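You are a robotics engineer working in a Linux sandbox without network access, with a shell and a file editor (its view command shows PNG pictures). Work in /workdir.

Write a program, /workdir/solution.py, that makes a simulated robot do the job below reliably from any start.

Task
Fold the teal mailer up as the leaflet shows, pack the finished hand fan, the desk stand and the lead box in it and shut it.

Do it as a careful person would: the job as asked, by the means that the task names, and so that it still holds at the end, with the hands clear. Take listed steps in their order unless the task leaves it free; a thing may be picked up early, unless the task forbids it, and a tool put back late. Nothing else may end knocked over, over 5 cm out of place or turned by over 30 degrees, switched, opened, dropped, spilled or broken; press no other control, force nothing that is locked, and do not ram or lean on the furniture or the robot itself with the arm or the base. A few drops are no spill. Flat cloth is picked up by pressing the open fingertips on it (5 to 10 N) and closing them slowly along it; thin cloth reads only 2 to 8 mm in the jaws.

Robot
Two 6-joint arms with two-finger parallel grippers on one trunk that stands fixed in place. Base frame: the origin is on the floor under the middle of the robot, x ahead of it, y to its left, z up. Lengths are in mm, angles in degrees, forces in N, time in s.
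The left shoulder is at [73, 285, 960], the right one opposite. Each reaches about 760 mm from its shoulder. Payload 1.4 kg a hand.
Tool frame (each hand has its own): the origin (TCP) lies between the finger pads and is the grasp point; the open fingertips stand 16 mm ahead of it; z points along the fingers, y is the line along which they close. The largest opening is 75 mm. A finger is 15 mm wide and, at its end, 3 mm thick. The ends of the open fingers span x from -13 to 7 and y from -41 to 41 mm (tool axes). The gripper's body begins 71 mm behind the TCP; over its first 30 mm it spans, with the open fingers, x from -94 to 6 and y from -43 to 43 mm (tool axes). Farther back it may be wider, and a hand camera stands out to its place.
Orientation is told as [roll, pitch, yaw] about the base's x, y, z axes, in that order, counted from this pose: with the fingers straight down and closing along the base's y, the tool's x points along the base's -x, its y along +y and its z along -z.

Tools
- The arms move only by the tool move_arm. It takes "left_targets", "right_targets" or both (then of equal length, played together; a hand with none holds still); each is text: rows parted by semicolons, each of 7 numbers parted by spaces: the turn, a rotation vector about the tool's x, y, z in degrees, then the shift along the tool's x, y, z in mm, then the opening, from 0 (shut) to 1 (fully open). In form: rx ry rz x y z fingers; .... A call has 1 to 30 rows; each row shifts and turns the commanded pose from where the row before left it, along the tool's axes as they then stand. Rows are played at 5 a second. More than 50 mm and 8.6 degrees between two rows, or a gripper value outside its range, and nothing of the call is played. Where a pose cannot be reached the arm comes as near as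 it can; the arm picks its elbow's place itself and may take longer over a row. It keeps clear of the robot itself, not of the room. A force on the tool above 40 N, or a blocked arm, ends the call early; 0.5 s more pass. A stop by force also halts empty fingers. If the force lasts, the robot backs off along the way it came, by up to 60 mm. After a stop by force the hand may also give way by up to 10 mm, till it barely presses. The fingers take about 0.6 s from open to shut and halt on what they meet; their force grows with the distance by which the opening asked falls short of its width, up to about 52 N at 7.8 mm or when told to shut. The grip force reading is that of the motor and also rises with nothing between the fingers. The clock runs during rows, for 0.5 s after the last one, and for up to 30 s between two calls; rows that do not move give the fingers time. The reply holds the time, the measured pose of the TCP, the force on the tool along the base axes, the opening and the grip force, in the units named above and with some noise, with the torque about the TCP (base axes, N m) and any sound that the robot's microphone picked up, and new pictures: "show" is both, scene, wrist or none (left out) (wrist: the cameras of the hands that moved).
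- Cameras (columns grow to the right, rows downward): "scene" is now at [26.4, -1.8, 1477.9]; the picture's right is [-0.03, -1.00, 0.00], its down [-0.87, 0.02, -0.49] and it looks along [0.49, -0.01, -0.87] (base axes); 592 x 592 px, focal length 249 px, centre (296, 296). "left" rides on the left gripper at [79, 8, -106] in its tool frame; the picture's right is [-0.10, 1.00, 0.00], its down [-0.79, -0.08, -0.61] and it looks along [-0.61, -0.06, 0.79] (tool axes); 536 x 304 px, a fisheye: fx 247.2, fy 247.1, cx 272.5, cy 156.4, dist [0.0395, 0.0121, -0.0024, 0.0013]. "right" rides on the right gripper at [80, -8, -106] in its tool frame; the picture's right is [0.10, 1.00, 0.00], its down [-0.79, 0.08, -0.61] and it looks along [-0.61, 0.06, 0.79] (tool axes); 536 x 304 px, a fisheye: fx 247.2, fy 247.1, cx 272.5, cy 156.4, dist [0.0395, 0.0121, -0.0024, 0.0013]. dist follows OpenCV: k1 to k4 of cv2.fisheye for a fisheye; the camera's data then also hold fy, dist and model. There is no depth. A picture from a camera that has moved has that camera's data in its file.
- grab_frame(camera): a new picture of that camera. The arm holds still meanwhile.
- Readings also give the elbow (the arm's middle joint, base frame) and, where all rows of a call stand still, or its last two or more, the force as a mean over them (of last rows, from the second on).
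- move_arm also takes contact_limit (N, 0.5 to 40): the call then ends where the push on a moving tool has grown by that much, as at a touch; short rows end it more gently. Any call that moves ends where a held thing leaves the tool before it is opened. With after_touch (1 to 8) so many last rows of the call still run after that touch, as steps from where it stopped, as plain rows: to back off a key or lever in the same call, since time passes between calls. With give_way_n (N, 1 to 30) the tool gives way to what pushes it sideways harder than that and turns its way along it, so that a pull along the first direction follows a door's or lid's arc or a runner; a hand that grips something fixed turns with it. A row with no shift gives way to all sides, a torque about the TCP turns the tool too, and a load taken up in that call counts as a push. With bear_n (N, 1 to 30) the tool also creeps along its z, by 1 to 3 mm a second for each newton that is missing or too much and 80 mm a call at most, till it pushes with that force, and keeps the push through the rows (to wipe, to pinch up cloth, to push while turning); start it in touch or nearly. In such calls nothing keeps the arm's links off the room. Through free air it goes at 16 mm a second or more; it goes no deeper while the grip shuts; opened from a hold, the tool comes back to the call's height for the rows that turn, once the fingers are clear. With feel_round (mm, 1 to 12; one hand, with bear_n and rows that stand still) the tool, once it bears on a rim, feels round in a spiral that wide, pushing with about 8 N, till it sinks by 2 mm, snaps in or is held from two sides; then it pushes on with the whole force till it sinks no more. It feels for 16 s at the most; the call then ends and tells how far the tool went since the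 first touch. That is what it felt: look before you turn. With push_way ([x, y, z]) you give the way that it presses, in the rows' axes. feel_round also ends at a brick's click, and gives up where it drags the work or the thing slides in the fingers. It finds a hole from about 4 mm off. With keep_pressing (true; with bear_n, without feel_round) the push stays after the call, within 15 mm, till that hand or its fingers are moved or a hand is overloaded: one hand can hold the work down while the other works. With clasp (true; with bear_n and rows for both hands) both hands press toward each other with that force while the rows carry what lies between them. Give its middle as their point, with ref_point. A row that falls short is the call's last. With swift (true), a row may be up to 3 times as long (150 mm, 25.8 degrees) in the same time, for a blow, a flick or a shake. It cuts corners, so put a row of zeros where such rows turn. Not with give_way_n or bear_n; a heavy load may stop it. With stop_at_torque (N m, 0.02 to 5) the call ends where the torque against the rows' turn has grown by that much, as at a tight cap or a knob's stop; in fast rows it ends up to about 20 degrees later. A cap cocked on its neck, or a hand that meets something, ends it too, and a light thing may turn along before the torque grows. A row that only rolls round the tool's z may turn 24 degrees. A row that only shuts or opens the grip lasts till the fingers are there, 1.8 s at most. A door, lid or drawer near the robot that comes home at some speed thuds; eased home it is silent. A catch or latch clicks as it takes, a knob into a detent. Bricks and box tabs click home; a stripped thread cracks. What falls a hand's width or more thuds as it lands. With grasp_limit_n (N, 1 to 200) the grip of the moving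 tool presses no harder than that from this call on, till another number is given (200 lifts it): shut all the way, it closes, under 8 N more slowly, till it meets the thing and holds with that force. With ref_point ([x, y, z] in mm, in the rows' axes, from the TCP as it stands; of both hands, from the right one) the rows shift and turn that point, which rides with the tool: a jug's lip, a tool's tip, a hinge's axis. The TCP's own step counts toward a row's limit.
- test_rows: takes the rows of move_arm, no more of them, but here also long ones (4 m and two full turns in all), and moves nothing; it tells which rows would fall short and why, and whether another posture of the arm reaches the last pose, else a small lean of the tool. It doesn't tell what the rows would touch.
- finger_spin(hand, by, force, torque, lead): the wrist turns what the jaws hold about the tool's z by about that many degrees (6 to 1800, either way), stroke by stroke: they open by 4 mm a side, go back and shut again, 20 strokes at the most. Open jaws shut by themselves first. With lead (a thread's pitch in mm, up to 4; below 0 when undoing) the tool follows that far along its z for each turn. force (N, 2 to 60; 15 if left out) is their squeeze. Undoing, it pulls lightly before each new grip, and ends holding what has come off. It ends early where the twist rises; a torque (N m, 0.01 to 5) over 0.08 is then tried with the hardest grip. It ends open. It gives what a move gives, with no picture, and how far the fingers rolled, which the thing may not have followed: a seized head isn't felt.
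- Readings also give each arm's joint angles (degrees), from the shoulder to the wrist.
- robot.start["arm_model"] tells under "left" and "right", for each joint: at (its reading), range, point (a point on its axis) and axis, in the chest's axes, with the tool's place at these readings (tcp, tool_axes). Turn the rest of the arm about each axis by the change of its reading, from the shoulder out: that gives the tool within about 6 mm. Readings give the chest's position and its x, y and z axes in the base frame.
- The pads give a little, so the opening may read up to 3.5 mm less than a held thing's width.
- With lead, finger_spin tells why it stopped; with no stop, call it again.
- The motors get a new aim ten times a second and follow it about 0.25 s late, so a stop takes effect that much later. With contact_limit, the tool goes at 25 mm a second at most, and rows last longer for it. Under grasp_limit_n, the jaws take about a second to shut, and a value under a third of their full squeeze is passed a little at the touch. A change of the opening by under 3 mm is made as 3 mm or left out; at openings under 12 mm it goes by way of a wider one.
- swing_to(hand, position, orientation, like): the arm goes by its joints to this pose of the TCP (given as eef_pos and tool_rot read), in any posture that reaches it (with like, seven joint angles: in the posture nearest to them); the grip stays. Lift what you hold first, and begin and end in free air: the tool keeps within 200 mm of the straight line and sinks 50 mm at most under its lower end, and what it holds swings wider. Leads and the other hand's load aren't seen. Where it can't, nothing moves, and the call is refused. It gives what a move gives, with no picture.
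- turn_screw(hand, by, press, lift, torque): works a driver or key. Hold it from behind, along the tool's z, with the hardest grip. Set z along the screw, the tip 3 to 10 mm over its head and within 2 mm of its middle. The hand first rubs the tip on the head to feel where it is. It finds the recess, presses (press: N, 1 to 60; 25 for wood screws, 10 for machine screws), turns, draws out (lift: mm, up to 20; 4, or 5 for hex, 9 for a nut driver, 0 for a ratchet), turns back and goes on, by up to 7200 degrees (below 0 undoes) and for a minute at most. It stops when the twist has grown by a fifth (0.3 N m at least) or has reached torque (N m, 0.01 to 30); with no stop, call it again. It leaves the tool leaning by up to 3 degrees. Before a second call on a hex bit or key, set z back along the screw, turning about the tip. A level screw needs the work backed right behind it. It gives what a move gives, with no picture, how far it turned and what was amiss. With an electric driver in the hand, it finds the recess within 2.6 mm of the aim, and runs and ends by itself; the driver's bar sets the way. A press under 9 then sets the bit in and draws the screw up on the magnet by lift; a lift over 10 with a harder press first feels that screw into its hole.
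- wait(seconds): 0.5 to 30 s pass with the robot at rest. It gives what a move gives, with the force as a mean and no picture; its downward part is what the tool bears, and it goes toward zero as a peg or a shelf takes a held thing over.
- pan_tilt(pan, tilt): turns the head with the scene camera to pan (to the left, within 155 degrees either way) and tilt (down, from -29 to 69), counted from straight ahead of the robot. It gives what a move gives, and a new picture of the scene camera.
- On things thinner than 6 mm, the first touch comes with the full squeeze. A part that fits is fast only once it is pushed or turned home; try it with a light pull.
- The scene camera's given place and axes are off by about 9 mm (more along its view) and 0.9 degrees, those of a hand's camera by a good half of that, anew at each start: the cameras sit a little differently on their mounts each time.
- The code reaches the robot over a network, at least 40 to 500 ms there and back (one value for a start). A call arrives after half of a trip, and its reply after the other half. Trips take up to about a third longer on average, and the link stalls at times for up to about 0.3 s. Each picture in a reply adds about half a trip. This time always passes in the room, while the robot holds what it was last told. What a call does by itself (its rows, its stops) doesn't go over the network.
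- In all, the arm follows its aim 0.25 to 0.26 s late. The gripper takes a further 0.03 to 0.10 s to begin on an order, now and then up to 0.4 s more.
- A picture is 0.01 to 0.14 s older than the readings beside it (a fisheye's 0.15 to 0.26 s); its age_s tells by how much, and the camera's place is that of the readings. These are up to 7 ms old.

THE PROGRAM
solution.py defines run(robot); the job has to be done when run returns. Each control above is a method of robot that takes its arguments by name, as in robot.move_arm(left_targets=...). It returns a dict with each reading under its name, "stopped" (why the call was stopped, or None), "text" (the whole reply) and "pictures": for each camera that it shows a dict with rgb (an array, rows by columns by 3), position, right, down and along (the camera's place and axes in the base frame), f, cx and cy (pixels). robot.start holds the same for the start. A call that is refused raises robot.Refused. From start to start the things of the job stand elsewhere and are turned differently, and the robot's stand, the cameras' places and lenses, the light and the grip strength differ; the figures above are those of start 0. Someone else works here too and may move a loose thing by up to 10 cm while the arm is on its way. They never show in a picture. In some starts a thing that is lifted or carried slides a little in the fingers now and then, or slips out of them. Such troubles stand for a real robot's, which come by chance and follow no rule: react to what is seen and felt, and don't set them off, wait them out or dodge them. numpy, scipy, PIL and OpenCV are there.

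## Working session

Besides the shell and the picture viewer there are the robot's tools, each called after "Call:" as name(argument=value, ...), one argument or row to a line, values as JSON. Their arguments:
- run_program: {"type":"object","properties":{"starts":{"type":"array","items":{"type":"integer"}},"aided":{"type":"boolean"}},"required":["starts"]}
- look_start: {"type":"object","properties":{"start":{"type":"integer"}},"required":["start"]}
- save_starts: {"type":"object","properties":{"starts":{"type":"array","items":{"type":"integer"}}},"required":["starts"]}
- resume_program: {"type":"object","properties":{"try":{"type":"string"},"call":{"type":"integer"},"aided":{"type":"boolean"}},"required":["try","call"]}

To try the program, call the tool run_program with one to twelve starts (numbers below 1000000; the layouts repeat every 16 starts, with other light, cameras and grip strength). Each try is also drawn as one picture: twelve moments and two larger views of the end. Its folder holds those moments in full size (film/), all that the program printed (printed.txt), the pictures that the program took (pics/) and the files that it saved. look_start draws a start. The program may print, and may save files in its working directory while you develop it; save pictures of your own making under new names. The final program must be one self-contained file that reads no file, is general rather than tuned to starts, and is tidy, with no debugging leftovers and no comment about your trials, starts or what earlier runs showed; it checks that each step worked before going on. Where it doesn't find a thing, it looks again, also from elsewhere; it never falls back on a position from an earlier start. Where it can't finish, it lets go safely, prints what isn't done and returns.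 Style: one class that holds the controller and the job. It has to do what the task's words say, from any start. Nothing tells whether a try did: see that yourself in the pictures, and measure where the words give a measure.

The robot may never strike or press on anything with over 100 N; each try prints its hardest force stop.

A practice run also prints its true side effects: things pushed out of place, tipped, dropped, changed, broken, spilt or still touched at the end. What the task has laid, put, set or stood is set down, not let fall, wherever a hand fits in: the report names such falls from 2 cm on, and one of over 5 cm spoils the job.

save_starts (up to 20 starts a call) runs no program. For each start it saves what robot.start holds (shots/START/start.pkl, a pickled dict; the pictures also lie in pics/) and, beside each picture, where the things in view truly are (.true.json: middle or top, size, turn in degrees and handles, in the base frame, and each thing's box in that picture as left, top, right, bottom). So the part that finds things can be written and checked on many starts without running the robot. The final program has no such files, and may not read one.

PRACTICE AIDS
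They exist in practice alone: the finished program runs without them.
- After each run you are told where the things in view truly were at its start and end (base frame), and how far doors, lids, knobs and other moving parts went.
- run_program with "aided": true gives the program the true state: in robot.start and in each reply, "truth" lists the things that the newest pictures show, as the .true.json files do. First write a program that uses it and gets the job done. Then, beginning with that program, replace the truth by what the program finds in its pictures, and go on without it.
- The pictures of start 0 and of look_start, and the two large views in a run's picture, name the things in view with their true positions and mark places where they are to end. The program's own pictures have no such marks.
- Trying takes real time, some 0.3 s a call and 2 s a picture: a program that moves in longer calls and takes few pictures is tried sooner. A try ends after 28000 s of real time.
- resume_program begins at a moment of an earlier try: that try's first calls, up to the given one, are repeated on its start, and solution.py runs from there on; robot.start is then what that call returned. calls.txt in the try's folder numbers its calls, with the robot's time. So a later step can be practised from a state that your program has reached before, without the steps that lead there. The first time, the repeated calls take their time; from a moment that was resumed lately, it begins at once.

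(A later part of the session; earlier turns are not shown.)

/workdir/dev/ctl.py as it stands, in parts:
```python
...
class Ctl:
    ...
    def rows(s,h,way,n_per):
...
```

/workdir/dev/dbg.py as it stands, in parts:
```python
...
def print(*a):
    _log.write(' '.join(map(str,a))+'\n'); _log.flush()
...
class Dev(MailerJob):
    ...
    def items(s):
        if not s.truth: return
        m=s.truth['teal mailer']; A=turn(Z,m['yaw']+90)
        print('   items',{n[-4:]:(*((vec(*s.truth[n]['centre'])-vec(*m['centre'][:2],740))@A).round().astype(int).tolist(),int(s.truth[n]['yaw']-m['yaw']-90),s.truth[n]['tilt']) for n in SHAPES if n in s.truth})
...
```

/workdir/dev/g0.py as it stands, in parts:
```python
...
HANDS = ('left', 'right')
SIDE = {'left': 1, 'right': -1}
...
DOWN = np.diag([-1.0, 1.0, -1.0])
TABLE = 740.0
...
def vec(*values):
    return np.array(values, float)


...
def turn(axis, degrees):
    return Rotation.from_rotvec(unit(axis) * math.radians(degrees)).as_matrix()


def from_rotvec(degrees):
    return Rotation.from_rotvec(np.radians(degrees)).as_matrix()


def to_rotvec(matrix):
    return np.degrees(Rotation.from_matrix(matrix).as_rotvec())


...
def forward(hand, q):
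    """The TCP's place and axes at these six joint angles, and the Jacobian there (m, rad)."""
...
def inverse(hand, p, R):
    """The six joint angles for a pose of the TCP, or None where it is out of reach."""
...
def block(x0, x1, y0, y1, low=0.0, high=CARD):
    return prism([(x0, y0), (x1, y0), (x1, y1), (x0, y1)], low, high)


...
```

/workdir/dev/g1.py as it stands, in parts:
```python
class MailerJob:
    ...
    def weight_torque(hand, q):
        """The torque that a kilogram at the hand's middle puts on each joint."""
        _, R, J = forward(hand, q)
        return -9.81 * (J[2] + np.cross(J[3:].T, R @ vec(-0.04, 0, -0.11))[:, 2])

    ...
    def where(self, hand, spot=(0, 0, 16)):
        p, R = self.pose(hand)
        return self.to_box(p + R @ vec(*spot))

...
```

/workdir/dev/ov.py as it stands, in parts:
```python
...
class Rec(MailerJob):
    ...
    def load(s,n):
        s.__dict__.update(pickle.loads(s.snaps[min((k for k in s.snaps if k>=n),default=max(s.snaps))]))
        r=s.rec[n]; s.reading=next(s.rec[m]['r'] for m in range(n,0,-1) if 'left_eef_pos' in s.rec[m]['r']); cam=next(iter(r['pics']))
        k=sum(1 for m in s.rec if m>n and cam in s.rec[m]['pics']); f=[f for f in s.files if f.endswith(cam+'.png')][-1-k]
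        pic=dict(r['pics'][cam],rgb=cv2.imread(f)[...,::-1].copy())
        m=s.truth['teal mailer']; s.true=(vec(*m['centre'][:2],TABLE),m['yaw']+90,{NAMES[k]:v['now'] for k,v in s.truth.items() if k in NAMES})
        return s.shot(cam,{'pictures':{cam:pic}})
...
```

```bash
cd /workdir; cat dev/ov.py | head -40; python3 - <<'E'
import pickle,numpy as np
np.set_printoptions(precision=1,suppress=True,linewidth=200)
d=pickle.load(open('dev/sights/076_start3.pkl','rb'))
print(d.keys(), d['truth'], d['origin'], d['yaw'])
for o in d['sights'][:60]:
    if o['pic']['name']=='scene': continue
    print(o['n'],o['pic']['name'][0],o['pic']['joints'], o['fit'] is not None, o['reading'][o['pic']['name']+'_wrist_force'])
print(o['reading'].keys())
E
```

```text
# ov.py RUN call,call.. : true box drawn over the pictures of those calls, with the calibrated camera
exec(open('/workdir/dev/sim.py').read())
import os
NAMES={'front wall':'fw','back wall':'bw','lid':'lid','tuck flap':'tf'}
for h in HANDS:
    for n,k in (('front ear','fe'),('back ear','be'),('outer wall','ow'),('wall top','wt'),('inner wall','iw'),('lid wing','lw')): NAMES[f'{h} {n}']=h[0]+k
class Rec(MailerJob):
    def __init__(s,run):
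        s.run=sorted(glob.glob(f'/workdir/runs/{int(run):03d}_*'))[0] if str(run).isdigit() else '/workdir/runs/'+run
        d=pickle.load(open(s.run+'/rec.pkl','rb')); s.rec={r['n']:r for r in d['rec']}; s.snaps=d['snaps']
        s.files=sorted(glob.glob(s.run+'/pics/*.png'),key=lambda f:int(os.path.basename(f).split('_')[0]))
        s.meta=[json.load(open(f[:-4]+'.json')) for f in s.files]
    def debug(s,*a): print(*a)
    def load(s,n):
        s.__dict__.update(pickle.loads(s.snaps[min((k for k in s.snaps if k>=n),default=max(s.snaps))]))
        r=s.rec[n]; s.reading=next(s.rec[m]['r'] for m in range(n,0,-1) if 'left_eef_pos' in s.rec[m]['r']); cam=next(iter(r['pics']))
        k=sum(1 for m in s.rec if m>n and cam in s.rec[m]['pics']); f=[f for f in s.files if f.endswith(cam+'.png')][-1-k]
        pic=dict(r['pics'][cam],rgb=cv2.imread(f)[...,::-1].copy())
        m=s.truth['teal mailer']; s.true=(vec(*m['centre'][:2],TABLE),m['yaw']+90,{NAMES[k]:v['now'] for k,v in s.truth.items() if k in NAMES})
        return s.shot(cam,{'pictures':{cam:pic}})
def drawbox(pic,origin,yaw,a,k=2,view=None,im=None,col=(0,255,255)):
    if im is None: im=cv2.resize((255*(pic['rgb'][...,::-1]/255.)**0.7).astype(np.uint8),None,fx=k,fy=k,interpolation=cv2.INTER_CUBIC)
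    for n,v in panels(a).items():
        v=(v[:len(v)//2]+v[len(v)//2:])/2@turn(Z,yaw).T+origin
        for p,q in zip(v,np.roll(v,1,0)):
            P=np.linspace(p,q,int(np.linalg.norm(p-q)/3)+2); V=view or pic['view']; P=P[(P-V[0])@V[1][:,2]>5]
            for u in project(pic,*V,P)*k: cv2.circle(im,(int(u[0]),int(u[1])),0,col,-1)
    return im
if __name__=='__main__':
    s=Rec(sys.argv[1]); ims=[]
    for n in map(int,sys.argv[2].split(',')):
        pic=s.load(n); k=1.3 if pic['name']!='scene' else 3
        im=drawbox(pic,*s.true,k=k); ims.append(cv2.rotate(im,cv2.ROTATE_180) if pic['name']!='scene' else im[600:1100,600:1250])
    while len(ims)%2: ims.append(ims[0]*0)
    cv2.imwrite('/workdir/view/a.png',np.vstack([np.hstack(ims[i:i+2]) for i in range(0,len(ims),2)]))
dict_keys(['sights', 'tips', 'truth', 'origin', 'yaw', 'error']) ([350.0, 96.0, 741.0], -28.0) [338.5  92.6 740. ] -28.309735192371917
5 l [12.9 31.4 96.2 51.7 89.3  3.2] True [-2.6, 1.6, 0.8]
7 l [  8.3  33.3 102.6  39.3  60.8 -35.6] True [-2.9, -0.3, 0.6]
9 l [ 28.6  23.  114.4  20.6 101.4 -58.6] True [2.1, -0.7, -0.3]
11 l [ 45.6  47.   71.6  69.1 110.9  -4.8] True [-2.0, 4.0, 0.7]
13 l [ -6.7  55.2  74.1  67.6  57.8 -14.9] True [-3.7, -0.5, 1.1]
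16 r [ 48.   24.9 105.4  48.6  89.3  37.8] True [-1.5, -2.2, 0.3]
18 r [ 37.3  22.1 121.7  16.6  66.8  -3.5] True [-0.6, 0.3, 0.9]
20 r [ 55.5  21.3 116.1  27.7 110.1 -31.9] True [0.1, -0.6, 0.7]
22 r [ 24.3  23.5 131.9  19.6  54.5  22.5] True [-0.7, 0.3, 0.8]
24 l [-30.2  -2.8 112.1  71.3  90.3 -30.7] True [1.9, 0.0, 0.3]
26 l [  -9.4    9.1  111.1   41.    63.9 -102.1] True [-2.4, -0.1, -0.7]
28 l [   4.4   23.2  111.2   33.1   89.5 -107.6] True [-2.8, 0.3, 0.9]
30 l [ -0.3  20.8 119.9  11.   91.5 -83.3] True [2.0, -0.5, -0.4]
32 l [ -0.5 -14.4 139.2  27.5  79.3 -74.7] True [1.8, -1.1, -0.1]
34 l [ 15.8 -14.5 141.8  12.   87.3 -68.3] True [-1.1, 0.6, 2.3]
36 l [ 15.9   9.1 146.9 -26.   53.6 -86.2] True [-2.5, 0.5, 0.7]
38 l [ 12.4  13.  142.1 -16.1  41.5 -50.2] True [-2.6, -0.8, 0.3]
40 l [ -9.3  17.2 138.3 -16.9  24.5 -95.7] True [-1.3, -1.2, 0.5]
42 l [-19.3 -19.2 148.6  39.4  53.8 -92.5] True [0.4, 0.0, 1.3]
44 l [-20.9  42.6 107.   74.   29.2 -78. ] True [-1.8, -2.4, 0.1]
46 l [-11.5  46.5 108.2  59.5  25.5 -63.2] True [0.1, -0.1, 1.4]
48 l [ -4.4  35.8  90.1  59.6  35.8 -44. ] True [-0.6, -0.1, -0.2]
50 l [  -2.9   33.7   87.3   46.8   46.1 -105.6] True [3.8, 0.7, 0.6]
52 l [ -0.8  44.5  66.7  66.2  35.5 -82.7] True [-3.7, -0.8, -0.3]
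54 l [ 16.1  53.   64.7  69.1  85.3 -36.5] True [-3.9, 0.7, -0.7]
56 l [  6.3  37.1  88.6  71.4  92.7 -33.3] True [2.5, -0.2, -1.3]
58 l [ 24.1  32.3 105.4  62.2  83.5 -53.8] True [2.2, -0.5, -1.6]
60 l [ 22.1  22.2 104.6  57.7  55.6 -59.8] True [2.2, -1.5, -0.5]
62 l [  8.6  25.1 105.6  58.1  50.  -29.1] True [-1.0, -1.2, 0.6]
64 l [ 4.4 21.9 97.5 64.3 78.7 40.8] True [-4.3, 0.5, -0.7]
66 l [ 38.4  13.6 109.6  23.3  81.7  42.1] True [1.0, 1.1, 2.1]
68 l [ 45.6  26.4 111.1  30.9 119.2  25.1] True [0.2, 0.0, 1.3]
70 l [ 25.2  24.8 115.7   3.9  87.1  11.8] True [-1.9, 0.1, 0.1]
72 l [ 26.4  27.2  98.   44.9  70.8 -84.6] True [-2.1, 0.8, -0.1]
75 l [-6.7 49.2 71.7 63.9 58.4 22.3] True [-3.2, -0.9, 0.4]
77 l [32.4 66.7 41.8 71.8 77.5 60.5] True [-5.6, 2.9, -0.7]
83 l [ 10.3  40.1 102.9  33.9  78.9 -38.3] True [-0.1, -0.7, 6.7]
85 l [ 10.3  40.3 103.   33.7  78.8 -38.3] True [1.4, -0.2, 14.6]
91 l [ 22.4  62.   60.9  41.5  68.8 -63.7] True [0.4, 0.1, 8.1]
93 l [ 22.4  62.3  60.9  41.5  68.8 -63.7] True [-0.8, 2.4, 16.3]
99 l [ 30.1  33.2 115.3  19.7  86.    2.9] True [-0.6, 0.4, 7.1]
101 l [ 30.2  33.3 115.4  19.6  86.1   3. ] True [0.3, 0.6, 16.1]
104 r [-29.9  -2.5 110.9  72.   90.6 -30.2] True [-0.7, 0.9, 0.2]
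106 r [-26.8 -10.  134.3  30.5  41.6 -63.1] True [0.4, -0.9, 0.8]
108 r [ -9.2   8.  129.3  20.2  48.9 -63. ] True [-2.2, 0.9, 0.7]
110 r [ -6.2  26.2 116.7  39.4  26.3 -58.5] True [-2.2, 0.3, -0.8]
112 r [  0.8  27.  120.6  40.2  21.9 -76.8] True [-0.7, 0.1, 1.1]
114 r [ -7.5  34.4 110.4  52.   28.9 -68.6] True [-1.8, 0.7, -0.2]
116 r [ -6.6  42.2  92.1  14.9  20.5 -65.3] True [-3.6, 1.1, 0.2]
118 r [ -6.   39.2  83.6  58.3  82.5 -56.3] True [-4.1, -1.0, 0.2]
120 r [ -4.5  43.6  74.6  67.5  77.2 -27. ] True [-3.4, -0.7, -0.2]
122 r [ -6.2  44.3  60.9  74.1  83.  -42.5] True [-3.6, 0.8, -1.3]
124 r [-14.5  34.9  83.2  68.1  65.7 -82.2] True [2.3, -0.6, 0.2]
126 r [ 11.   18.8  91.   70.9  84.  -65.5] True [-0.2, -0.1, -0.9]
128 r [ 25.3  15.5  99.1  64.9  71.8 -26. ] True [2.8, 1.0, 0.1]
130 r [ 41.9  15.6 104.   26.7 102.6 -62.9] True [2.8, 2.6, 0.0]
132 r [ 40.7  26.2 108.9  11.9  88.7 -55.7] True [0.6, 0.8, 1.1]
134 r [ 41.6  23.3 106.9  23.4  86.8  11.2] True [3.3, 2.2, -0.2]
136 r [ 49.5  14.5 107.6  42.1 114.5  -2.6] True [2.7, 0.6, -0.5]
dict_keys(['stopped', 'text', 't', 'left_eef_pos', 'left_tool_rot', 'left_wrist_force', 'left_moment', 'left_opening', 'left_grasp_force', 'left_joint angles', 'left_elbow', 'right_eef_pos', 'right_tool_rot', 'right_wrist_force', 'right_moment', 'right_opening', 'right_grasp_force', 'right_joint angles', 'right_elbow', "right joints allow a turn about the tool's z of", 'chest position', 'chest axes', 'head pan, tilt', 'truth'])
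```

```bash
cd /workdir; cat > dev/cal2.py <<'E'
exec(open('/workdir/dev/g0.py').read()); exec(open('/workdir/dev/g1.py').read())
import pickle,glob,sys
np.set_printoptions(precision=2,suppress=True,linewidth=220)
def frames(hand,q):
    s=SIDE[hand]
    points=np.array([[60,0,960],[80,0,960],[80,0,1224],[325,0,1284],[399,0,1284],[399,0,1284]],float)+300*s*Y
    axes=np.array([-s*Z,Y,Y,Y,s*Z,-s*X]); turns=from_rotvec(axes*(q-vec(0,0,90,0,90,0))[:,None]); R,p=np.eye(3),np.zeros(3); Rs=[]
    for i in range(6):
        shift=points[i]-turns[i]@points[i]; points[i],axes[i]=R@points[i]+p,R@axes[i]; p,R=R@shift+p,R@turns[i]; Rs.append(R)
    return points,axes,Rs
def load(run,hand):
    d=pickle.load(open(f'/workdir/dev/sights/{run}.pkl','rb')); rec={r['n']:r for r in pickle.load(open(f'/workdir/runs/{run}/rec.pkl','rb'))['rec']}
    o=vec(*d['truth'][0][:2],TABLE); A=turn(Z,d['truth'][1]); out=[]
    for s in d['sights']:
        if s['pic']['name']!=hand or not s['fit']: continue
        q=s['pic']['joints']; p,R,J=forward(hand,q); c=p+R@s['pic']['mount'][0]; V=R@s['pic']['mount'][1]
        ct,Vt=o+A@s['fit'][0],A@s['fit'][1]
        miss=np.r_[ct-c,to_rotvec(Vt@V.T)]
        P,ax,Rs=frames(hand,q); Jc=np.vstack([np.cross(ax,c-P).T*np.pi/180,ax.T])
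        B=np.block([[A,np.zeros((3,3))],[np.zeros((3,3)),A]]); cov=B@np.linalg.inv(s['fit'][2])@B.T
        out.append(dict(n=s['n'],q=q,p=p,R=R,c=c,miss=miss,J=Jc,cov=cov,P=P,ax=ax,Rs=Rs,head=rec[s['n']]['heading'][hand],push=rec[s['n']]['push'][hand],tau=MailerJob.weight_torque(hand,q),F=vec(*s['reading'][hand+'_wrist_force']),pic=s['pic'],J0=J,reading=s['reading']))
    return d,out
def mountcols(s): return np.block([[s['R'],np.zeros((3,3))],[np.zeros((3,3)),s['R']]])
def twist(s,point,axes):
    return np.block([[axes,np.cross(axes.T,s['c']-point).T*np.pi/180],[np.zeros((3,3)),axes]])
def design(s,terms):
    cols=[];sd=[];names=[]
    def add(n,M,d):
        M=np.atleast_2d(M.T).T; d=np.broadcast_to(d,M.shape[1])
        for i in range(M.shape[1]): cols.append(M[:,i]); sd.append(d[i]); names.append(n)
    add('off',s['J'],3); add('mount',mountcols(s),[5,5,5,.6,.6,.6])
    if 'sag' in terms: add('sag',s['J']*s['tau'],[.01,1,1,2,2,2])
    if 'play' in terms: add('play',s['J']*np.tanh(s['tau']/0.03),[.01,.01,.01,1,1,1])
    if 'head' in terms: add('head',s['J']*s['head'],1)
    if 'scale' in terms: add('scale',s['J']*(s['q']-vec(0,30,100,40,80,-30))/57,2)
    if 'sin' in terms: add('sin',s['J']*np.sin(np.radians(s['q'])),2); add('cos',s['J']*np.cos(np.radians(s['q'])),2)
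    if 'sin2' in terms: add('sin2',s['J']*np.sin(2*np.radians(s['q'])),1); add('cos2',s['J']*np.cos(2*np.radians(s['q'])),1)
    if 'base' in terms: add('base',twist(s,s['P'][0],np.eye(3)),[3,3,3,.5,.5,.5])
    if 'geo' in terms:
        for i in range(5): add(f'geo{i}',twist(s,s['P'][i+1],s['Rs'][i]),[2,2,2,.5,.5,.5])
    if 'flex' in terms:
        m=np.cross((s['p']+s['R']@vec(-40,0,-110)-s['P'])/1000,-9.81*Z)
        for i in range(6):
            mm=m[i]-s['ax'][i]*(m[i]@s['ax'][i]); add('flex',np.r_[np.cross(mm,s['c']-s['P'][i])*np.pi/180,mm],1)
    return np.array(cols).T,np.array(sd),names
def fit(S,terms,loose=(0.5,0.08)):
    H=0;g=0
    for s in S:
        D,sd,names=design(s,terms); W=np.linalg.inv(s['cov']+np.diag([loose[0]**2]*3+[loose[1]**2]*3)); H=H+D.T@W@D; g=g+D.T@W@s['miss']
    x=np.linalg.solve(H+np.diag(1/sd**2),g); return x,names
def tipmiss(s,e):
    return e[:3]+np.cross(np.radians(e[3:]),s['p']+16*s['R'][:,2]-s['c'])
if __name__=='__main__':
  data={(r,h):load(f'076_start{r}',h)[1] for r in (1,3,10,12) for h in HANDS}
  for terms in ('sag','sag play','sag head','sag scale','sag sin','sag base','sag geo','sag flex','sag play head','sag play head sin','sag play head base geo','sag play head sin sin2 base geo flex'):
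    out=[]
    for k,S in data.items():
        S=[s for s in S if not s['push'].any() and s['n']<(80 if k[1]=='left' else 999)][:31]; E=[]
        for i in range(len(S)):
            x,_=fit(S[:i]+S[i+1:],terms.split()); e=S[i]['miss']-design(S[i],terms.split())[0]@x; E.append([np.linalg.norm(tipmiss(S[i],e)),np.linalg.norm(e[3:])])
        out.append(np.sqrt(np.mean(np.square(E),0)))
    print(f'{terms:40}',np.array(out)[:,0],np.array(out)[:,1])
E
python3 dev/cal2.py
```

```text
sag                                      [ 9.49  3.82  4.12  5.99  5.27 11.07  6.9   4.13] [1.52 1.22 0.8  1.18 1.34 1.7  1.23 0.98]
sag play                                 [ 9.33  3.95  4.04  6.08  5.34 11.2   6.78  4.16] [1.48 1.25 0.8  1.2  1.35 1.72 1.19 1.01]
sag head                                 [ 8.62  3.24  3.56  5.18  4.74 11.17  6.21  3.96] [1.17 0.82 0.63 0.82 0.97 1.39 0.92 0.74]
sag scale                                [ 7.1   3.9   3.56  4.38  5.2  10.96  5.18  4.18] [1.5  1.18 0.78 1.17 1.32 1.64 1.2  0.97]
sag sin                                  [ 7.35  4.12  3.64  4.64  5.31 11.1   5.4   4.18] [1.6  1.25 0.79 1.18 1.4  1.73 1.31 1.01]
sag base                                 [ 3.91  3.76  2.58  3.67  4.5  11.25  3.13  3.33] [1.27 1.17 0.73 1.13 1.34 1.66 1.1  0.92]
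sag geo                                  [ 7.92  4.15  3.73  5.01  5.4  10.85  5.99  4.37] [1.44 1.24 0.78 1.2  1.35 1.63 1.24 0.96]
sag flex                                 [ 9.48  3.83  4.15  5.72  5.27 11.08  6.85  4.11] [1.54 1.21 0.82 1.17 1.31 1.72 1.25 0.98]
sag play head                            [ 8.58  3.38  3.5   5.23  4.75 11.21  6.17  3.83] [1.14 0.86 0.64 0.85 0.99 1.41 0.9  0.75]
sag play head sin                        [ 6.26  3.34  2.94  3.94  4.75 11.35  4.5   3.71] [1.21 0.87 0.6  0.75 1.11 1.52 0.99 0.76]
sag play head base geo                   [ 3.17  3.39  2.16  3.14  3.61 10.65  2.34  2.64] [0.8  0.8  0.56 0.77 0.95 1.37 0.69 0.63]
sag play head sin sin2 base geo flex     [ 3.69  3.9   2.19  3.32  4.14 11.23  2.92  2.86] [0.95 0.96 0.56 0.78 1.09 1.5  0.83 0.69]
```

```bash
cd /workdir; cat > dev/cal3.py <<'E'
exec(open('/workdir/dev/cal2.py').read().split("if __name__")[0])
data={(r,h):load(f'076_start{r}',h)[1] for r in (1,3,10,12) for h in HANDS}
terms='sag head base'.split()
for k,S in data.items():
    S=[s for s in S if not s['push'].any()]
    for it in range(2):
        x,names=fit(S,terms); names=np.array(names)
        E=np.array([s['miss']-design(s,terms)[0]@x for s in S]); bad=np.linalg.norm(E[:,:3],axis=1)>12
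        if bad.any(): print('   outliers',[(s['n'],e.round(1)) for s,e,b in zip(S,E,bad) if b])
        S=[s for s,b in zip(S,bad) if not b]
    print(k,len(S),E.std(0),'chest',S[0]['reading']['chest position'],S[0]['reading']['chest axes'][2])
    for n in dict.fromkeys(names): print('   ',n,x[names==n])
    Q=np.array([np.linalg.lstsq(np.vstack([s['J']*vec(1,1,1,8,8,8)[:,None],np.eye(6)*1.0]),np.r_[e*vec(1,1,1,8,8,8),np.zeros(6)],rcond=None)[0] for s,e in zip(S,E)])
    print('    jointres',Q.std(0))
E
python3 dev/cal3.py
```

```text
(1, 'left') 31 [1.52 1.49 1.47 0.35 0.38 0.36] chest [-0.0, -0.0, 959.9] [0.0, 0.0, 1.0]
    off [ 0.69 -0.34  0.56  4.92  1.47 -2.47]
    mount [-2.58 -4.98  4.12 -0.43  0.16  0.31]
    sag [ 0.    0.29 -0.29  0.91  0.94  2.05]
    head [-0.1  -0.13 -0.02 -0.36 -0.5  -0.74]
    base [21.89  1.38 -4.62  0.2  -1.26 -0.02]
    jointres [0.17 0.23 0.39 0.49 0.41 0.48]
(1, 'right') 30 [1.29 1.66 1.36 0.3  0.38 0.34] chest [-0.0, -0.0, 959.9] [0.0, 0.0, 1.0]
    off [-0.11 -0.37  1.3  -0.72  0.27  0.12]
    mount [ 2.2   2.3  -7.29 -0.05  0.16 -0.06]
    sag [ 0.    0.24 -0.46  0.83  1.06  5.02]
    head [-0.11 -0.02 -0.01 -0.46 -0.43 -0.7 ]
    base [-0.71  3.2  -3.86  0.03 -1.19 -0.  ]
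    jointres [0.21 0.29 0.46 0.5  0.32 0.46]
(3, 'left') 32 [1.25 1.25 1.29 0.29 0.3  0.27] chest [0.0, -0.1, 959.9] [0.0, 0.0, 1.0]
    off [-0.01 -0.33  0.39  1.76 -0.4  -0.1 ]
    mount [-2.75  5.87  1.75 -0.08 -0.24 -0.16]
    sag [ 0.    0.2  -0.32  1.08  0.54  7.45]
    head [-0.09 -0.02 -0.02 -0.3  -0.31 -0.29]
    base [ 6.95  1.93 -0.01 -0.13 -0.42  0.  ]
    jointres [0.18 0.31 0.38 0.39 0.32 0.37]
(3, 'right') 33 [1.81 1.24 1.6  0.3  0.38 0.37] chest [0.0, -0.1, 959.9] [0.0, 0.0, 1.0]
    off [-0.07  0.17 -0.44  3.5   0.35  0.7 ]
    mount [ 4.32  6.44 -1.74  1.19  0.18 -0.29]
    sag [ 0.    0.07 -0.03  0.74  0.86  4.64]
    head [-0.08 -0.08  0.06 -0.44 -0.37 -0.63]
    base [11.37 -0.14 -3.38  0.03 -0.27 -0.  ]
    jointres [0.18 0.25 0.48 0.6  0.31 0.5 ]
(10, 'left') 32 [1.82 1.63 1.98 0.35 0.51 0.41] chest [0.1, -0.1, 960.0] [0.0, 0.0, 1.0]
    off [-0.13 -0.66  1.64 -3.06 -1.8  -4.  ]
    mount [ 0.14  0.94 -0.7  -0.02  0.35  0.18]
    sag [ 0.    0.27 -0.59  1.63  0.5  -2.05]
    head [-0.06  0.15  0.09 -0.54 -0.52 -0.73]
    base [-9.82  1.92  0.67 -0.33 -1.05  0.  ]
    jointres [0.21 0.46 0.61 0.71 0.38 0.54]
   outliers [(133, array([-14.4, -37. ,  39.3,  -0.6,  -5.2,  -0. ]))]
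(10, 'right') 30 [1.88 1.37 1.81 0.48 0.46 0.31] chest [0.1, -0.1, 960.0] [0.0, 0.0, 1.0]
    off [-1.1   0.57  2.14  0.2  -2.46  0.61]
    mount [  5.88  -3.59 -10.64   0.2   -0.08   0.21]
    sag [ 0.    0.1  -0.77  1.37  0.37  2.25]
    head [-0.05 -0.08  0.02 -0.39 -0.51 -0.66]
    base [ 2.66 -3.64 -0.32 -0.   -0.64 -0.03]
    jointres [0.28 0.25 0.37 0.69 0.42 0.42]
(12, 'left') 31 [1.17 1.32 1.29 0.33 0.32 0.32] chest [0.1, 0.0, 960.0] [0.0, 0.0, 1.0]
    off [ 0.89  0.43  0.43  3.65  1.87 -0.88]
    mount [-2.96 -5.8   5.2  -0.08 -0.03  0.18]
    sag [ 0.    0.12 -0.27  1.08  0.67  3.13]
    head [-0.11 -0.16 -0.04 -0.32 -0.47 -0.62]
    base [14.48  1.47 -1.6  -0.11 -1.03 -0.02]
    jointres [0.15 0.21 0.34 0.45 0.38 0.43]
(12, 'right') 31 [1.59 1.79 1.29 0.3  0.33 0.28] chest [0.1, 0.0, 960.0] [0.0, 0.0, 1.0]
    off [-0.37  0.2   1.18 -1.19 -0.51 -1.06]
    mount [ 1.52 -2.4  -6.31  0.35 -0.06  0.16]
    sag [ 0.    0.13 -0.7   1.17  0.21  2.07]
    head [-0.09 -0.03  0.04 -0.37 -0.36 -0.47]
    base [-8.29  1.77 -2.37 -0.11 -0.72 -0.01]
    jointres [0.23 0.38 0.47 0.54 0.31 0.38]
```

```bash
cd /workdir; cat > dev/cal4.py <<'E'
exec(open('/workdir/dev/cal2.py').read().split("if __name__")[0])
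data={(r,h):[s for s in load(f'076_start{r}',h)[1] if not s['push'].any() and not (r==10 and s['n']==133)] for r in (1,3,10,12) for h in HANDS}
def extra(s):
    t=s['tau']; h=s['head']; c=[];n=[]
    for j in (3,4,5):
        for nm,f in (('ht',h[j]*min(abs(t[j]),1.0)),('sg',np.tanh(t[j]/0.15))):
            c.append(s['J'][:,j]*f); n.append(f'{nm}')
    return np.array(c).T,n
terms='sag play head scale sin base geo flex'.split()
D={k:[] for k in data}
for k,S in data.items():
    for s in S:
        M,sd,names=design(s,terms); e,n=extra(s); D[k].append(np.hstack([M,e]))
sd=np.r_[np.maximum(sd,0.5)*2,np.ones(len(n))]; names=np.array(names+n); mu=np.zeros(len(sd))
jn=vec(.1,.1,.1,.3,.3,.3)
for it in range(150):
    V=0;Xs=[]; JN=0;cnt=0
    for k,S in data.items():
        H=np.diag(1/sd**2);g=mu/sd**2; Ws=[]
        for s,M in zip(S,D[k]):
            W=np.linalg.inv(s['cov']+np.diag([.3**2]*3+[.04**2]*3)+(s['J']*jn**2)@s['J'].T); H=H+M.T@W@M; g=g+M.T@W@s['miss']; Ws.append(W)
        C=np.linalg.inv(H); x=C@g; Xs.append(x); V=V+np.diag(C)
        for s,M,W in zip(S,D[k],Ws):
            G=(jn**2)[:,None]*s['J'].T@W; e=G@(s['miss']-M@x); JN=JN+e**2+jn**2-np.diag(G@s['J']*jn**2)+np.diag(G@M@C@M.T@G.T); cnt+=1
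    Xs=np.array(Xs); V=V/8; jn=np.sqrt(JN/cnt)
    mu=np.where(np.isin(names,['sag','head','play','ht','sg','flex']),Xs.mean(0),0)
    gam=np.clip(1-V/sd**2,1e-3,1); sd=np.maximum(np.sqrt(((Xs-mu)**2).mean(0)/gam),1e-3)
for n in dict.fromkeys(names): print(f'{n:6} sd',sd[names==n],' mu',mu[names==n] if mu[names==n].any() else '')
print('joint noise',jn)
for i in np.nonzero(sd>0.25)[0]:
    if names[i] not in('off','mount'): print(names[i],i-np.argmax(names==names[i]),Xs[:,i])
E
python3 dev/cal4.py
```

```text
off    sd [0.56 0.27 0.02 2.98 1.37 1.7 ]  mu 
mount  sd [3.13 4.31 4.47 0.5  0.16 0.72]  mu 
sag    sd [0.   0.   0.   0.   0.   1.35]  mu [ 0.   -0.06 -0.02 -0.43 -1.08  0.72]
play   sd [0.   0.   0.   0.   0.   0.01]  mu [ 0.    0.02 -0.02 -0.02 -0.12 -0.02]
head   sd [0.02 0.03 0.   0.   0.06 0.12]  mu [-0.14 -0.1  -0.07 -0.33 -0.42 -0.6 ]
scale  sd [0.   0.   0.01 0.   0.   0.  ]  mu 
sin    sd [0.   0.   0.31 0.77 0.24 0.  ]  mu 
cos    sd [0.27 0.   0.   0.   0.   0.32]  mu 
base   sd [11.37  2.34  2.43  0.07  0.92  0.09]  mu 
geo0   sd [0.   0.68 1.62 0.11 0.05 0.  ]  mu 
geo1   sd [0.   0.68 0.76 0.11 0.   0.  ]  mu 
geo2   sd [1.57 0.68 0.28 0.07 0.5  0.  ]  mu 
geo3   sd [0.85 0.68 0.   0.   0.   0.23]  mu 
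geo4   sd [1.79 0.   0.   0.28 0.   0.23]  mu 
flex   sd [0.01 0.   0.   0.09 0.   0.03]  mu [ 0.23 -0.05 -0.87  0.73  0.25  0.13]
ht     sd [0. 0. 0.]  mu [-0.35 -0.08 -0.69]
sg     sd [0.   0.   0.29]  mu [0.21 0.67 0.24]
joint noise [0.07 0.07 0.04 0.38 0.29 0.33]
sag 5 [0.81 0.86 1.26 0.77 0.05 0.65 0.97 0.4 ]
sin 2 [-0.24  0.03 -0.07 -0.68  0.02  0.02 -0.16 -0.21]
sin 3 [-0.46 -0.43 -0.52 -0.71 -1.32 -0.94 -0.61 -0.54]
cos 0 [ 0.15  0.48 -0.   -0.04  0.18 -0.05  0.07  0.17]
cos 5 [ 0.04 -0.27 -0.17 -0.56 -0.33 -0.07 -0.14 -0.11]
base 0 [ 20.79  -4.02   5.74  10.6  -12.23  -0.23  13.66 -10.08]
base 1 [ 1.09  2.22  2.17  0.34  1.75 -4.98  0.97  1.28]
base 2 [-2.15 -0.6   0.71 -4.41  1.81 -0.66 -0.73  0.59]
base 4 [-1.26 -0.94 -0.66 -0.33 -1.03 -0.93 -0.97 -0.89]
geo0 1 [-0.04 -0.26  0.11 -0.14  0.09 -0.6   0.01 -0.43]
geo0 2 [-0.96 -0.27  0.32 -1.96  0.81 -0.29 -0.33  0.26]
geo1 1 [-0.04 -0.26  0.11 -0.14  0.09 -0.6   0.01 -0.43]
geo1 2 [-0.54  0.72  0.1   0.02  0.06  1.37 -0.39  0.34]
geo2 0 [ 0.47  2.34  1.65 -0.12  0.07  1.66  0.79  2.33]
geo2 1 [-0.04 -0.26  0.11 -0.14  0.09 -0.6   0.01 -0.43]
geo2 2 [-0.08  0.01  0.03  0.12 -0.06  0.13 -0.06  0.01]
geo2 4 [ 0.14 -0.01  0.05  0.12 -0.06  0.04  0.11 -0.03]
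geo3 0 [-1.11 -0.28 -0.2  -1.23 -0.61  0.49  0.   -0.26]
geo3 1 [-0.04 -0.26  0.11 -0.14  0.09 -0.6   0.01 -0.43]
geo4 0 [ 0.48 -0.84  0.1  -0.29 -0.09 -1.31  0.55 -0.66]
geo4 3 [ 0.06  0.01  0.    0.03  0.1   0.02  0.02 -0.02]
sg 4 [0.26 0.28 0.4  0.25 0.03 0.21 0.31 0.14]
```

```bash
cd /workdir; python3 - <<'E'
import re
t=open('dev/cal2.py').read()
t=t.replace("out.append(dict(n=s['n'],q=q,","qc=inverse(hand,*rec[s['n']]['cmd'][hand]); wr=np.r_[s['reading'][hand+'_wrist_force'],s['reading'][hand+'_moment']]\n        out.append(dict(lag=qc-q,tq=J.T@wr,n=s['n'],q=q,")
t=t.replace("    if 'scale' in terms","    if 'lag' in terms: add('lag',s['J']*s['lag'],1)\n    if 'tq' in terms: add('tq',s['J']*s['tq'],[1,1,1,3,3,3])\n    if 'scale' in terms")
t=t.replace("[3,3,3,.5,.5,.5])","[12,4,4,.3,1,.1])")
open('dev/cal2.py','w').write(t)
t=open('dev/cal4.py').read()
t=t.replace("'sag play head scale sin base geo flex'","sys.argv[1]").replace("'flex'])","'flex','lag','tq'])")
open('dev/cal4.py','w').write(t)
E
python3 dev/cal4.py 'sag head lag tq sin base flex' | head -16; python3 - <<'E'
exec(open('/workdir/dev/cal2.py').read().split("if __name__")[0])
S=load('076_start12','left')[1]
S0=[s for s in S if not s['push'].any()]
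terms='sag base'.split(); x,n=fit(S0,terms)
for s in S:
    e=s['miss']-design(s,terms)[0]@x
    dq=np.linalg.lstsq(np.vstack([s['J']*vec(1,1,1,8,8,8)[:,None],np.diag(vec(5,5,5,1,1,1))]),np.r_[e*vec(1,1,1,8,8,8),np.zeros(6)],rcond=None)[0]
    print(s['n'],'dq',dq[3:],'head',s['head'][3:].round(),'lag',s['lag'][3:],'tq',s['tq'][3:],'tau',s['tau'][3:])
E
```

```text
off    sd [0.61 0.39 0.21 2.94 1.47 1.64]  mu 
mount  sd [3.05 4.25 4.79 0.49 0.16 0.82]  mu 
sag    sd [0.   0.   0.04 0.   0.   0.  ]  mu [ 0.    0.48 -0.05 -0.37 -0.19  0.32]
head   sd [0.   0.03 0.   0.   0.03 0.1 ]  mu [-0.04  0.12  0.08  0.04  0.11  0.13]
lag    sd [0.   0.   0.   0.05 0.04 0.16]  mu [-0.38 -0.18 -0.24 -0.49 -0.76 -0.83]
tq     sd [0.   0.02 0.   0.13 0.   0.  ]  mu [ 0.02  0.01 -0.03 -0.16  0.01  0.12]
sin    sd [0.   0.   0.36 0.48 0.   0.07]  mu 
cos    sd [0.18 0.   0.27 0.21 0.   0.15]  mu 
base   sd [11.25  2.56  2.92  0.07  1.01  0.1 ]  mu 
flex   sd [0.04 0.   0.   0.   0.   0.  ]  mu [-0.26  0.14 -0.68  0.55  0.25  0.17]
ht     sd [0.15 0.   0.  ]  mu [-0.14  0.76 -1.08]
sg     sd [0. 0. 0.]  mu [0.19 0.28 0.13]
joint noise [0.03 0.06 0.04 0.32 0.2  0.24]
sin 2 [-0.35 -0.19 -0.28 -0.61 -0.05 -0.09 -0.15 -0.39]
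sin 3 [-0.17 -0.07 -0.32 -0.43 -0.85 -0.53 -0.31 -0.21]
cos 2 [-0.18 -0.45 -0.15  0.    0.05 -0.33 -0.14 -0.28]
5 dq [-0.11  0.32 -0.69] head [-1.  1.  1.] lag [-0.05  0.53  0.98] tq [ 0.74  0.08 -0.12] tau [-0.02  0.02 -0.  ]
7 dq [0.01 0.39 0.7 ] head [-1. -1. -1.] lag [-0.85 -1.31 -1.1 ] tq [ 0.   -0.06  0.07] tau [ 0.27  0.23 -0.01]
9 dq [ 0.49 -0.96  0.26] head [-1.  1. -1.] lag [-0.84  1.01 -1.02] tq [-0.51  0.01 -0.04] tau [ 0.37 -0.18  0.02]
11 dq [-0.23  0.75 -0.22] head [-1. -1.  1.] lag [-0.03 -1.01  0.86] tq [-0.07 -0.01  0.03] tau [-0.1   0.33 -0.02]
22 dq [ 0.13  0.11 -0.52] head [ 1.  1. -1.] lag [ 0.62  0.27 -0.42] tq [-0.25 -0.04 -0.05] tau [-0.04 -0.02  0.  ]
24 dq [0.08 0.09 0.55] head [-1. -1. -1.] lag [-0.7  -0.74 -0.86] tq [0.67 0.05 0.16] tau [0.45 0.22 0.02]
26 dq [ 0.23 -1.02  0.06] head [-1.  1. -1.] lag [-0.97  1.14 -0.37] tq [0.73 0.06 0.15] tau [ 0.33 -0.01  0.01]
28 dq [ 0.38 -0.31 -0.88] head [-1.  1.  1.] lag [-0.89  0.95  1.03] tq [-0.6  -0.11 -0.12] tau [ 0.65 -0.02  0.02]
30 dq [-0.4   0.04 -0.51] head [ 1. -1.  1.] lag [ 1.08 -0.63  0.91] tq [-0.61 -0.2  -0.13] tau [0.6  0.08 0.02]
32 dq [-0.5   0.68  0.83] head [ 1. -1. -1.] lag [-0.67 -0.96  0.68] tq [ 0.02 -0.29  0.02] tau [0.23 0.31 0.01]
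34 dq [1.09 0.3  0.17] head [-1. -1. -1.] lag [-0.98 -0.33 -0.41] tq [0.09 0.08 0.04] tau [0.92 0.2  0.03]
36 dq [-0.66  0.12 -0.85] head [ 1. -1.  1.] lag [ 0.75 -0.83  0.98] tq [ 0.18 -0.24  0.05] tau [0.73 0.3  0.01]
38 dq [-0.48  0.18  0.92] head [ 1. -1. -1.] lag [ 0.28 -1.16 -0.67] tq [ 0.12 -0.59 -0.01] tau [0.65 0.37 0.03]
40 dq [-0.52 -0.14  0.12] head [ 1. -1.  1.] lag [ 1.17 -1.09  0.57] tq [0.39 0.08 0.05] tau [-0.54  0.42 -0.03]
42 dq [-0.51 -0.41  0.99] head [ 1.  1. -1.] lag [ 1.57  0.87 -1.29] tq [-0.24  0.06 -0.08] tau [-0.67  0.36 -0.03]
44 dq [-0.32 -1.28 -1.08] head [-1.  1.  1.] lag [-0.32  1.37  1.53] tq [ 0.23 -0.07  0.07] tau [-0.09  0.45 -0.03]
46 dq [-1.08 -1.15 -0.73] head [1. 1. 1.] lag [0.75 1.24 0.93] tq [ 1.   -0.23  0.02] tau [ 0.28  0.31 -0.02]
48 dq [ 0.18 -0.58  0.19] head [-1.  1. -1.] lag [-0.43  1.03 -0.39] tq [-0.58  0.04 -0.06] tau [-0.33 -0.02 -0.  ]
50 dq [0.25 0.74 0.11] head [-1. -1.  1.] lag [-1.57 -1.29  1.15] tq [-0.31  0.13 -0.07] tau [-0.19  0.36 -0.03]
52 dq [-0.12 -0.34  0.91] head [-1.  1. -1.] lag [-0.92  0.66 -0.24] tq [-0.58  0.04 -0.07] tau [-0.08  0.31 -0.01]
54 dq [ 0.7  -0.38  0.5 ] head [-1.  1. -1.] lag [-0.41  0.79 -0.62] tq [ 0.65 -0.01  0.16] tau [0.28 0.16 0.01]
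57 dq [-0.18  0.16 -0.23] head [1. 1. 1.] lag [0.35 0.37 0.62] tq [-0.54 -0.14  0.06] tau [-0.09  0.15 -0.01]
59 dq [-0.05 -0.39  0.16] head [-1.  1. -1.] lag [-1.27  0.75 -1.08] tq [-0.04  0.13 -0.02] tau [ 0.64 -0.14 -0.  ]
61 dq [ 0.28  1.06 -0.29] head [-1. -1.  1.] lag [-0.73 -1.06  0.56] tq [-0.59  0.01  0.09] tau [ 0.72  0.1  -0.02]
63 dq [-0.01 -0.34  0.32] head [-1.  1. -1.] lag [-1.36  0.95 -0.97] tq [-0.17  0.11 -0.06] tau [ 0.91 -0.13  0.02]
65 dq [-0.21  0.23  0.09] head [ 1.  1. -1.] lag [ 1.61  1.17 -0.34] tq [0.35 0.19 0.15] tau [ 0.06 -0.36  0.01]
67 dq [ 0.65 -0.16 -0.69] head [-1. -1.  1.] lag [-1.22 -1.24  1.24] tq [-0.04  0.    0.03] tau [ 0.42  0.43 -0.03]
69 dq [-0.29 -0.1  -0.84] head [1. 1. 1.] lag [1.39 0.84 0.58] tq [-0.33  0.25  0.06] tau [ 0.35  0.47 -0.02]
71 dq [-0.5  -0.56  0.97] head [ 1.  1. -1.] lag [ 0.61  0.99 -0.71] tq [ 0.9  -0.1  -0.07] tau [ 0.11  0.32 -0.02]
73 dq [-0.82 -0.36 -1.44] head [1. 1. 1.] lag [2.34 0.94 0.71] tq [ 1.18 -0.16 -0.24] tau [ 0.02  0.18 -0.01]
75 dq [-0.54 -0.44  0.62] head [ 1. -1. -1.] lag [ 0.72 -1.01 -0.47] tq [ 0.48 -0.09  0.1 ] tau [-0.23  0.47 -0.03]
81 dq [-0.26  0.41  0.02] head [-1.  1.  1.] lag [-1.38  0.72  0.26] tq [ 0.22 -0.36  0.03] tau [ 0.3   0.04 -0.01]
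83 dq [-0.34  0.33  0.07] head [-1.  1.  1.] lag [-0.28  2.03 -0.19] tq [-0.11 -0.34  0.04] tau [ 0.29  0.04 -0.01]
89 dq [0.04 0.3  0.2 ] head [-1. -1. -1.] lag [-0.75 -0.48 -0.5 ] tq [-0.08  0.1   0.01] tau [0.59 0.02 0.  ]
91 dq [-0.    0.42  0.2 ] head [-1. -1. -1.] lag [ 2.38 -0.32 -0.45] tq [-0.82 -0.07  0.07] tau [0.58 0.02 0.  ]
97 dq [-0.04  0.59 -0.  ] head [-1. -1.  1.] lag [-0.96 -0.09  0.25] tq [ 0.18 -0.   -0.05] tau [ 0.24 -0.02 -0.01]
99 dq [-0.04  0.51  0.01] head [-1. -1.  1.] lag [ 0.54  0.68 -0.21] tq [-0.63 -0.3   0.09] tau [ 0.24 -0.02 -0.01]
```

```bash
cd /workdir; python3 - <<'E'
t=open('dev/cal2.py').read()
t=t.replace("    if 'scale' in terms","    if 'tcp' in terms: add('tcp',np.vstack([np.cross(s['ax'],s['c']-s['p']).T*np.pi/180,s['ax'].T]),2); add('tcpw',twist(s,s['p'],np.eye(3))[:,3:],1)\n    if 'sagtcp' in terms: add('sagtcp',np.vstack([np.cross(s['ax'],s['c']-s['p']).T*np.pi/180,s['ax'].T])*s['tau'],1)\n    if 'scale' in terms")
open('dev/cal2.py','w').write(t)
t=open('dev/cal4.py').read()
t=t.replace("'lag','tq'])","'lag','tq','sagtcp'])")
open('dev/cal4.py','w').write(t)
E
python3 dev/cal4.py 'sag lag tcp sagtcp base flex sin' 
```

```text
off    sd [0.64 0.29 0.23 3.06 1.44 0.94]  mu 
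mount  sd [3.16 4.41 4.53 0.5  0.16 0.16]  mu 
sag    sd [0.   0.   0.04 0.   0.   0.24]  mu [ 0.    0.4  -0.06 -0.28 -0.18  0.51]
lag    sd [0.03 0.02 0.   0.07 0.05 0.12]  mu [-0.46 -0.1  -0.13 -0.47 -0.64 -0.7 ]
tcp    sd [0.   0.   0.   0.   0.   1.58]  mu 
tcpw   sd [0.12 0.23 0.  ]  mu 
sagtcp sd [0.   0.06 0.   0.   0.04 0.41]  mu [ 0.   -0.05  0.11 -0.28 -0.01  0.61]
sin    sd [0.   0.   0.31 0.66 0.   0.06]  mu 
cos    sd [0.2  0.   0.3  0.   0.   0.14]  mu 
base   sd [11.17  2.47  2.92  0.    1.07  0.11]  mu 
flex   sd [0.05 0.   0.   0.   0.   0.  ]  mu [-0.15 -0.07 -0.32  0.48  0.13  0.16]
ht     sd [0.09 0.   2.5 ]  mu [-0.15  0.72 -0.15]
sg     sd [0.   0.   0.06]  mu [0.18 0.23 0.21]
joint noise [0.03 0.06 0.05 0.34 0.2  0.24]
tcp 5 [-2.11  0.06  0.29  0.18 -2.92  0.74 -0.86 -0.59]
sagtcp 5 [0.59 0.66 0.64 0.58 0.53 0.61 0.69 0.58]
sin 2 [-0.31 -0.11 -0.22 -0.55 -0.02  0.04 -0.12 -0.28]
sin 3 [-0.35 -0.16 -0.54 -0.73 -1.12 -0.71 -0.54 -0.34]
cos 2 [-0.22 -0.48 -0.19  0.   -0.01 -0.39 -0.14 -0.32]
base 0 [ 20.91  -3.06   5.86  10.73 -11.76   0.42  13.82  -8.45]
base 1 [ 1.3   1.6   2.31  0.05  1.44 -5.89  0.64  0.71]
base 2 [-3.69 -0.82  0.06 -6.23  2.04 -1.22 -1.91 -0.26]
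base 4 [-1.64 -0.76 -0.68 -0.48 -1.49 -1.03 -1.02 -0.9 ]
ht 4 [-1.18 -2.07  1.7   0.89 -0.11  0.12 -1.38  0.85]
```

```bash
cd /workdir; cat > dev/cal5.py <<'E'
exec(open('/workdir/dev/cal2.py').read().split("if __name__")[0])
data={(r,h):[s for s in load(f'076_start{r}',h)[1] if not s['push'].any() and not (r==10 and s['n']==133)] for r in (1,3,10,12) for h in HANDS}
def model(s,hand,Jref,shared):
    J=s['J']; own=[J-np.vstack([Jref,np.zeros((3,6))]),mountcols(s),twist(s,s['P'][0],np.eye(3))[:,[0,1,2,4]]]
    sh=[]
    if 'sag' in shared: sh.append((J*s['tau'])[:,1:])
    if 'head' in shared: sh.append(J*s['head'])
    if 'lag' in shared: sh.append(J*s['lag'])
    if 'sg' in shared: sh.append((J*np.tanh(s['tau']/0.15))[:,3:5])
    if 'sin' in shared: sh.append((J*np.sin(np.radians(s['q'])))[:,2:4])
    sh.append(J[:,1:4]*1.0); sh.append(twist(s,s['P'][0],np.eye(3))[:,[0,2,4]])
    return np.hstack(own),np.hstack(sh)
def evidence(ref,shared,sd,show=False,jn=vec(.06,.07,.05,.38,.28,.33)):
    n=len(sd); rows=[];ys=[]
    for i,((r,h),S) in enumerate(data.items()):
        Jref=forward(h,inverse(h,vec(ref[0],ref[1]*SIDE[h],ref[2]),DOWN))[2][:3]*1000*np.pi/180 if ref else np.zeros((3,6))
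        for s in S:
            A,B=model(s,h,Jref,shared); L=np.linalg.cholesky(np.linalg.inv(s['cov']+np.diag([.3**2]*3+[.04**2]*3)+(s['J']*jn**2)@s['J'].T)).T
            M=np.zeros((6,8*n+B.shape[1])); M[:,i*n:i*n+n]=A; M[:,8*n:]=B; rows.append(L@M); ys.append(L@s['miss'])
    M=np.vstack(rows); y=np.concatenate(ys); p=np.r_[np.tile(sd,8),np.full(B.shape[1],3.)]
    H=M.T@M+np.diag(1/p**2); x=np.linalg.solve(H,M.T@y); chi=np.sum((y-M@x)**2)
    if show: print(x[:8*n].reshape(8,n)); print('sd',x[:8*n].reshape(8,n).std(0)); print(x[8*n:]); print('chi',chi/len(y))
    return chi+np.sum((x/p)**2)+np.linalg.slogdet(H)[1]+2*np.log(p).sum()
sd=np.r_[.6,.5,.6,3,1.5,1.7,3,4.3,4.5,.5,.2,.4,1.5,1.5,1.5,.3]
if __name__=='__main__':
  print('none',evidence(None,['sag','head'],np.r_[sd[:12],11,3,3,.3]))
  for ref in [(x,y,z) for x in (300,400,500) for y in (0,150,300,450) for z in (800,950)]:
    try: print(ref,round(evidence(ref,['sag','head'],sd)),end=' ')
    except Exception as e: pass
  print()
  for sh in ('head','sag head','sag head sg','sag head sin','sag head sg sin','sag lag','sag lag sg sin'): print(sh,evidence((400,150,800),sh.split(),sd))
  evidence((400,150,800),'sag head sg'.split(),sd,True)
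E
python3 dev/cal5.py
```

```text
none 2635.4965406810893
(300, 0, 800) 2869 (300, 0, 950) 2868 (300, 150, 800) 2727 (300, 150, 950) 2726 (300, 300, 800) 2597 (300, 300, 950) 2600 (300, 450, 800) 2642 (300, 450, 950) 2651 (400, 0, 800) 2773 (400, 150, 800) 2668 (400, 150, 950) 2668 (400, 300, 800) 2597 (400, 300, 950) 2601 (400, 450, 800) 2635 (400, 450, 950) 2643 (500, 150, 800) 2644 (500, 300, 800) 2607 (500, 450, 800) 2645 
head 2891.145087452279
sag head 2667.763264262479
sag head sg 2666.842653754021
sag head sin 2637.2474873204806
sag head sg sin 2631.2605867260095
sag lag 2258.7279460386053
sag lag sg sin 2239.548052075165
[[ 0.72  0.22  0.14  3.22  1.41 -2.2  -2.52 -3.77  3.98 -0.63  0.24  0.63  2.06  7.98 -1.6  -0.37]
 [-0.09 -0.2   0.12 -2.21  0.3  -0.11  2.46  2.62 -6.49 -0.06  0.2   0.19  2.08  4.36 -1.81 -0.03]
 [ 0.08 -0.03 -0.15  0.29 -0.66  0.09 -2.42  6.22  1.33 -0.1  -0.16 -0.13  0.62 -0.04  2.05  0.1 ]
 [-0.05 -0.59 -0.4   2.4   0.2   0.7   4.37  5.9  -1.9   1.23  0.24 -0.23  1.01 -2.42  2.04  0.52]
 [-0.21  0.04  0.32 -4.73 -2.08 -4.27 -0.16  0.81  0.08  0.02  0.28 -0.1  -1.97 -5.41  0.93 -0.19]
 [-1.11  0.36 -0.26 -0.55 -2.66  0.9   5.64 -4.53 -9.41  0.22  0.05 -0.02 -1.39 -2.85 -1.29  0.04]
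 [ 0.91 -0.04  0.08  2.11  1.63 -0.69 -2.58 -4.89  4.59 -0.13  0.09  0.32  0.02  4.04  0.66 -0.06]
 [-0.44  0.03 -0.22 -2.68 -0.56 -1.12  1.41 -1.77 -5.04  0.32  0.04  0.18 -1.17  3.58 -1.21 -0.02]]
sd [0.59 0.27 0.23 2.62 1.42 1.6  3.02 4.22 4.71 0.5  0.14 0.26 1.45 4.25 1.53 0.24]
[ 0.16 -0.07  0.88 -0.17  1.33 -0.14 -0.08 -0.05 -0.46 -0.43 -0.63 -0.01  0.36  0.31 -0.01  1.31  5.04 -0.86 -0.98]
chi 1.187889866229357
```

```bash
cd /workdir; cat > dev/cal6.py <<'E'
exec(open('/workdir/dev/cal5.py').read().split("if __name__")[0])
src=open('/workdir/dev/cal5.py').read()
jn=vec(.04,.06,.05,.33,.2,.24)
sd=np.r_[.6,.3,.3,3,1.5,1.7,3,4.3,4.5,.5,.2,.4,1.5,1.5,1.5,.3]
def model(s,hand,Jref,shared):
    J=s['J']; Jo=J-np.vstack([Jref,np.zeros((3,6))]); T=twist(s,s['P'][0],np.eye(3)); own=[Jo,mountcols(s),T[:,[0,1,2,4]]]
    sh=[(J*s['tau'])[:,1:],J*s['lag'],Jo[:,1:4]]
    if 'pitch' in shared: sh.append(T[:,[4]])
    if 'shift' in shared: sh.append(T[:,[0,2]])
    return np.hstack(own),np.hstack(sh)
for ref in ((300,300,850),(350,300,850),(400,300,850),(350,340,850),(450,330,850)): print(ref,evidence(ref,['pitch','shift'],sd,jn=jn))
ref=(350,320,850)
print('noshift',evidence(ref,['pitch'],sd,jn=jn)); print('nopitch',evidence(ref,['shift'],np.r_[sd[:15],.001],jn=jn)); print('fixed pitch',evidence(ref,['shift','pitch'],np.r_[sd[:15],.001],jn=jn))
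evidence(ref,['pitch','shift'],sd,True,jn=jn)
print(forward('left',inverse('left',vec(*ref),DOWN))[2][:3]*17.45)
E
python3 dev/cal6.py
```

```text
Traceback (most recent call last):
  File "/workdir/dev/cal6.py", line 1, in <module>
    exec(open('/workdir/dev/cal5.py').read().split("if __name__")[0])
    ~~~~^^^^^^^^^^^^^^^^^^^^^^^^^^^^^^^^^^^^^^^^^^^^^^^^^^^^^^^^^^^^^
  File "<string>", line 1
    exec(open('/workdir/dev/cal2.py').read().split("
                                                   ^
SyntaxError: unterminated string literal (detected at line 1)
```

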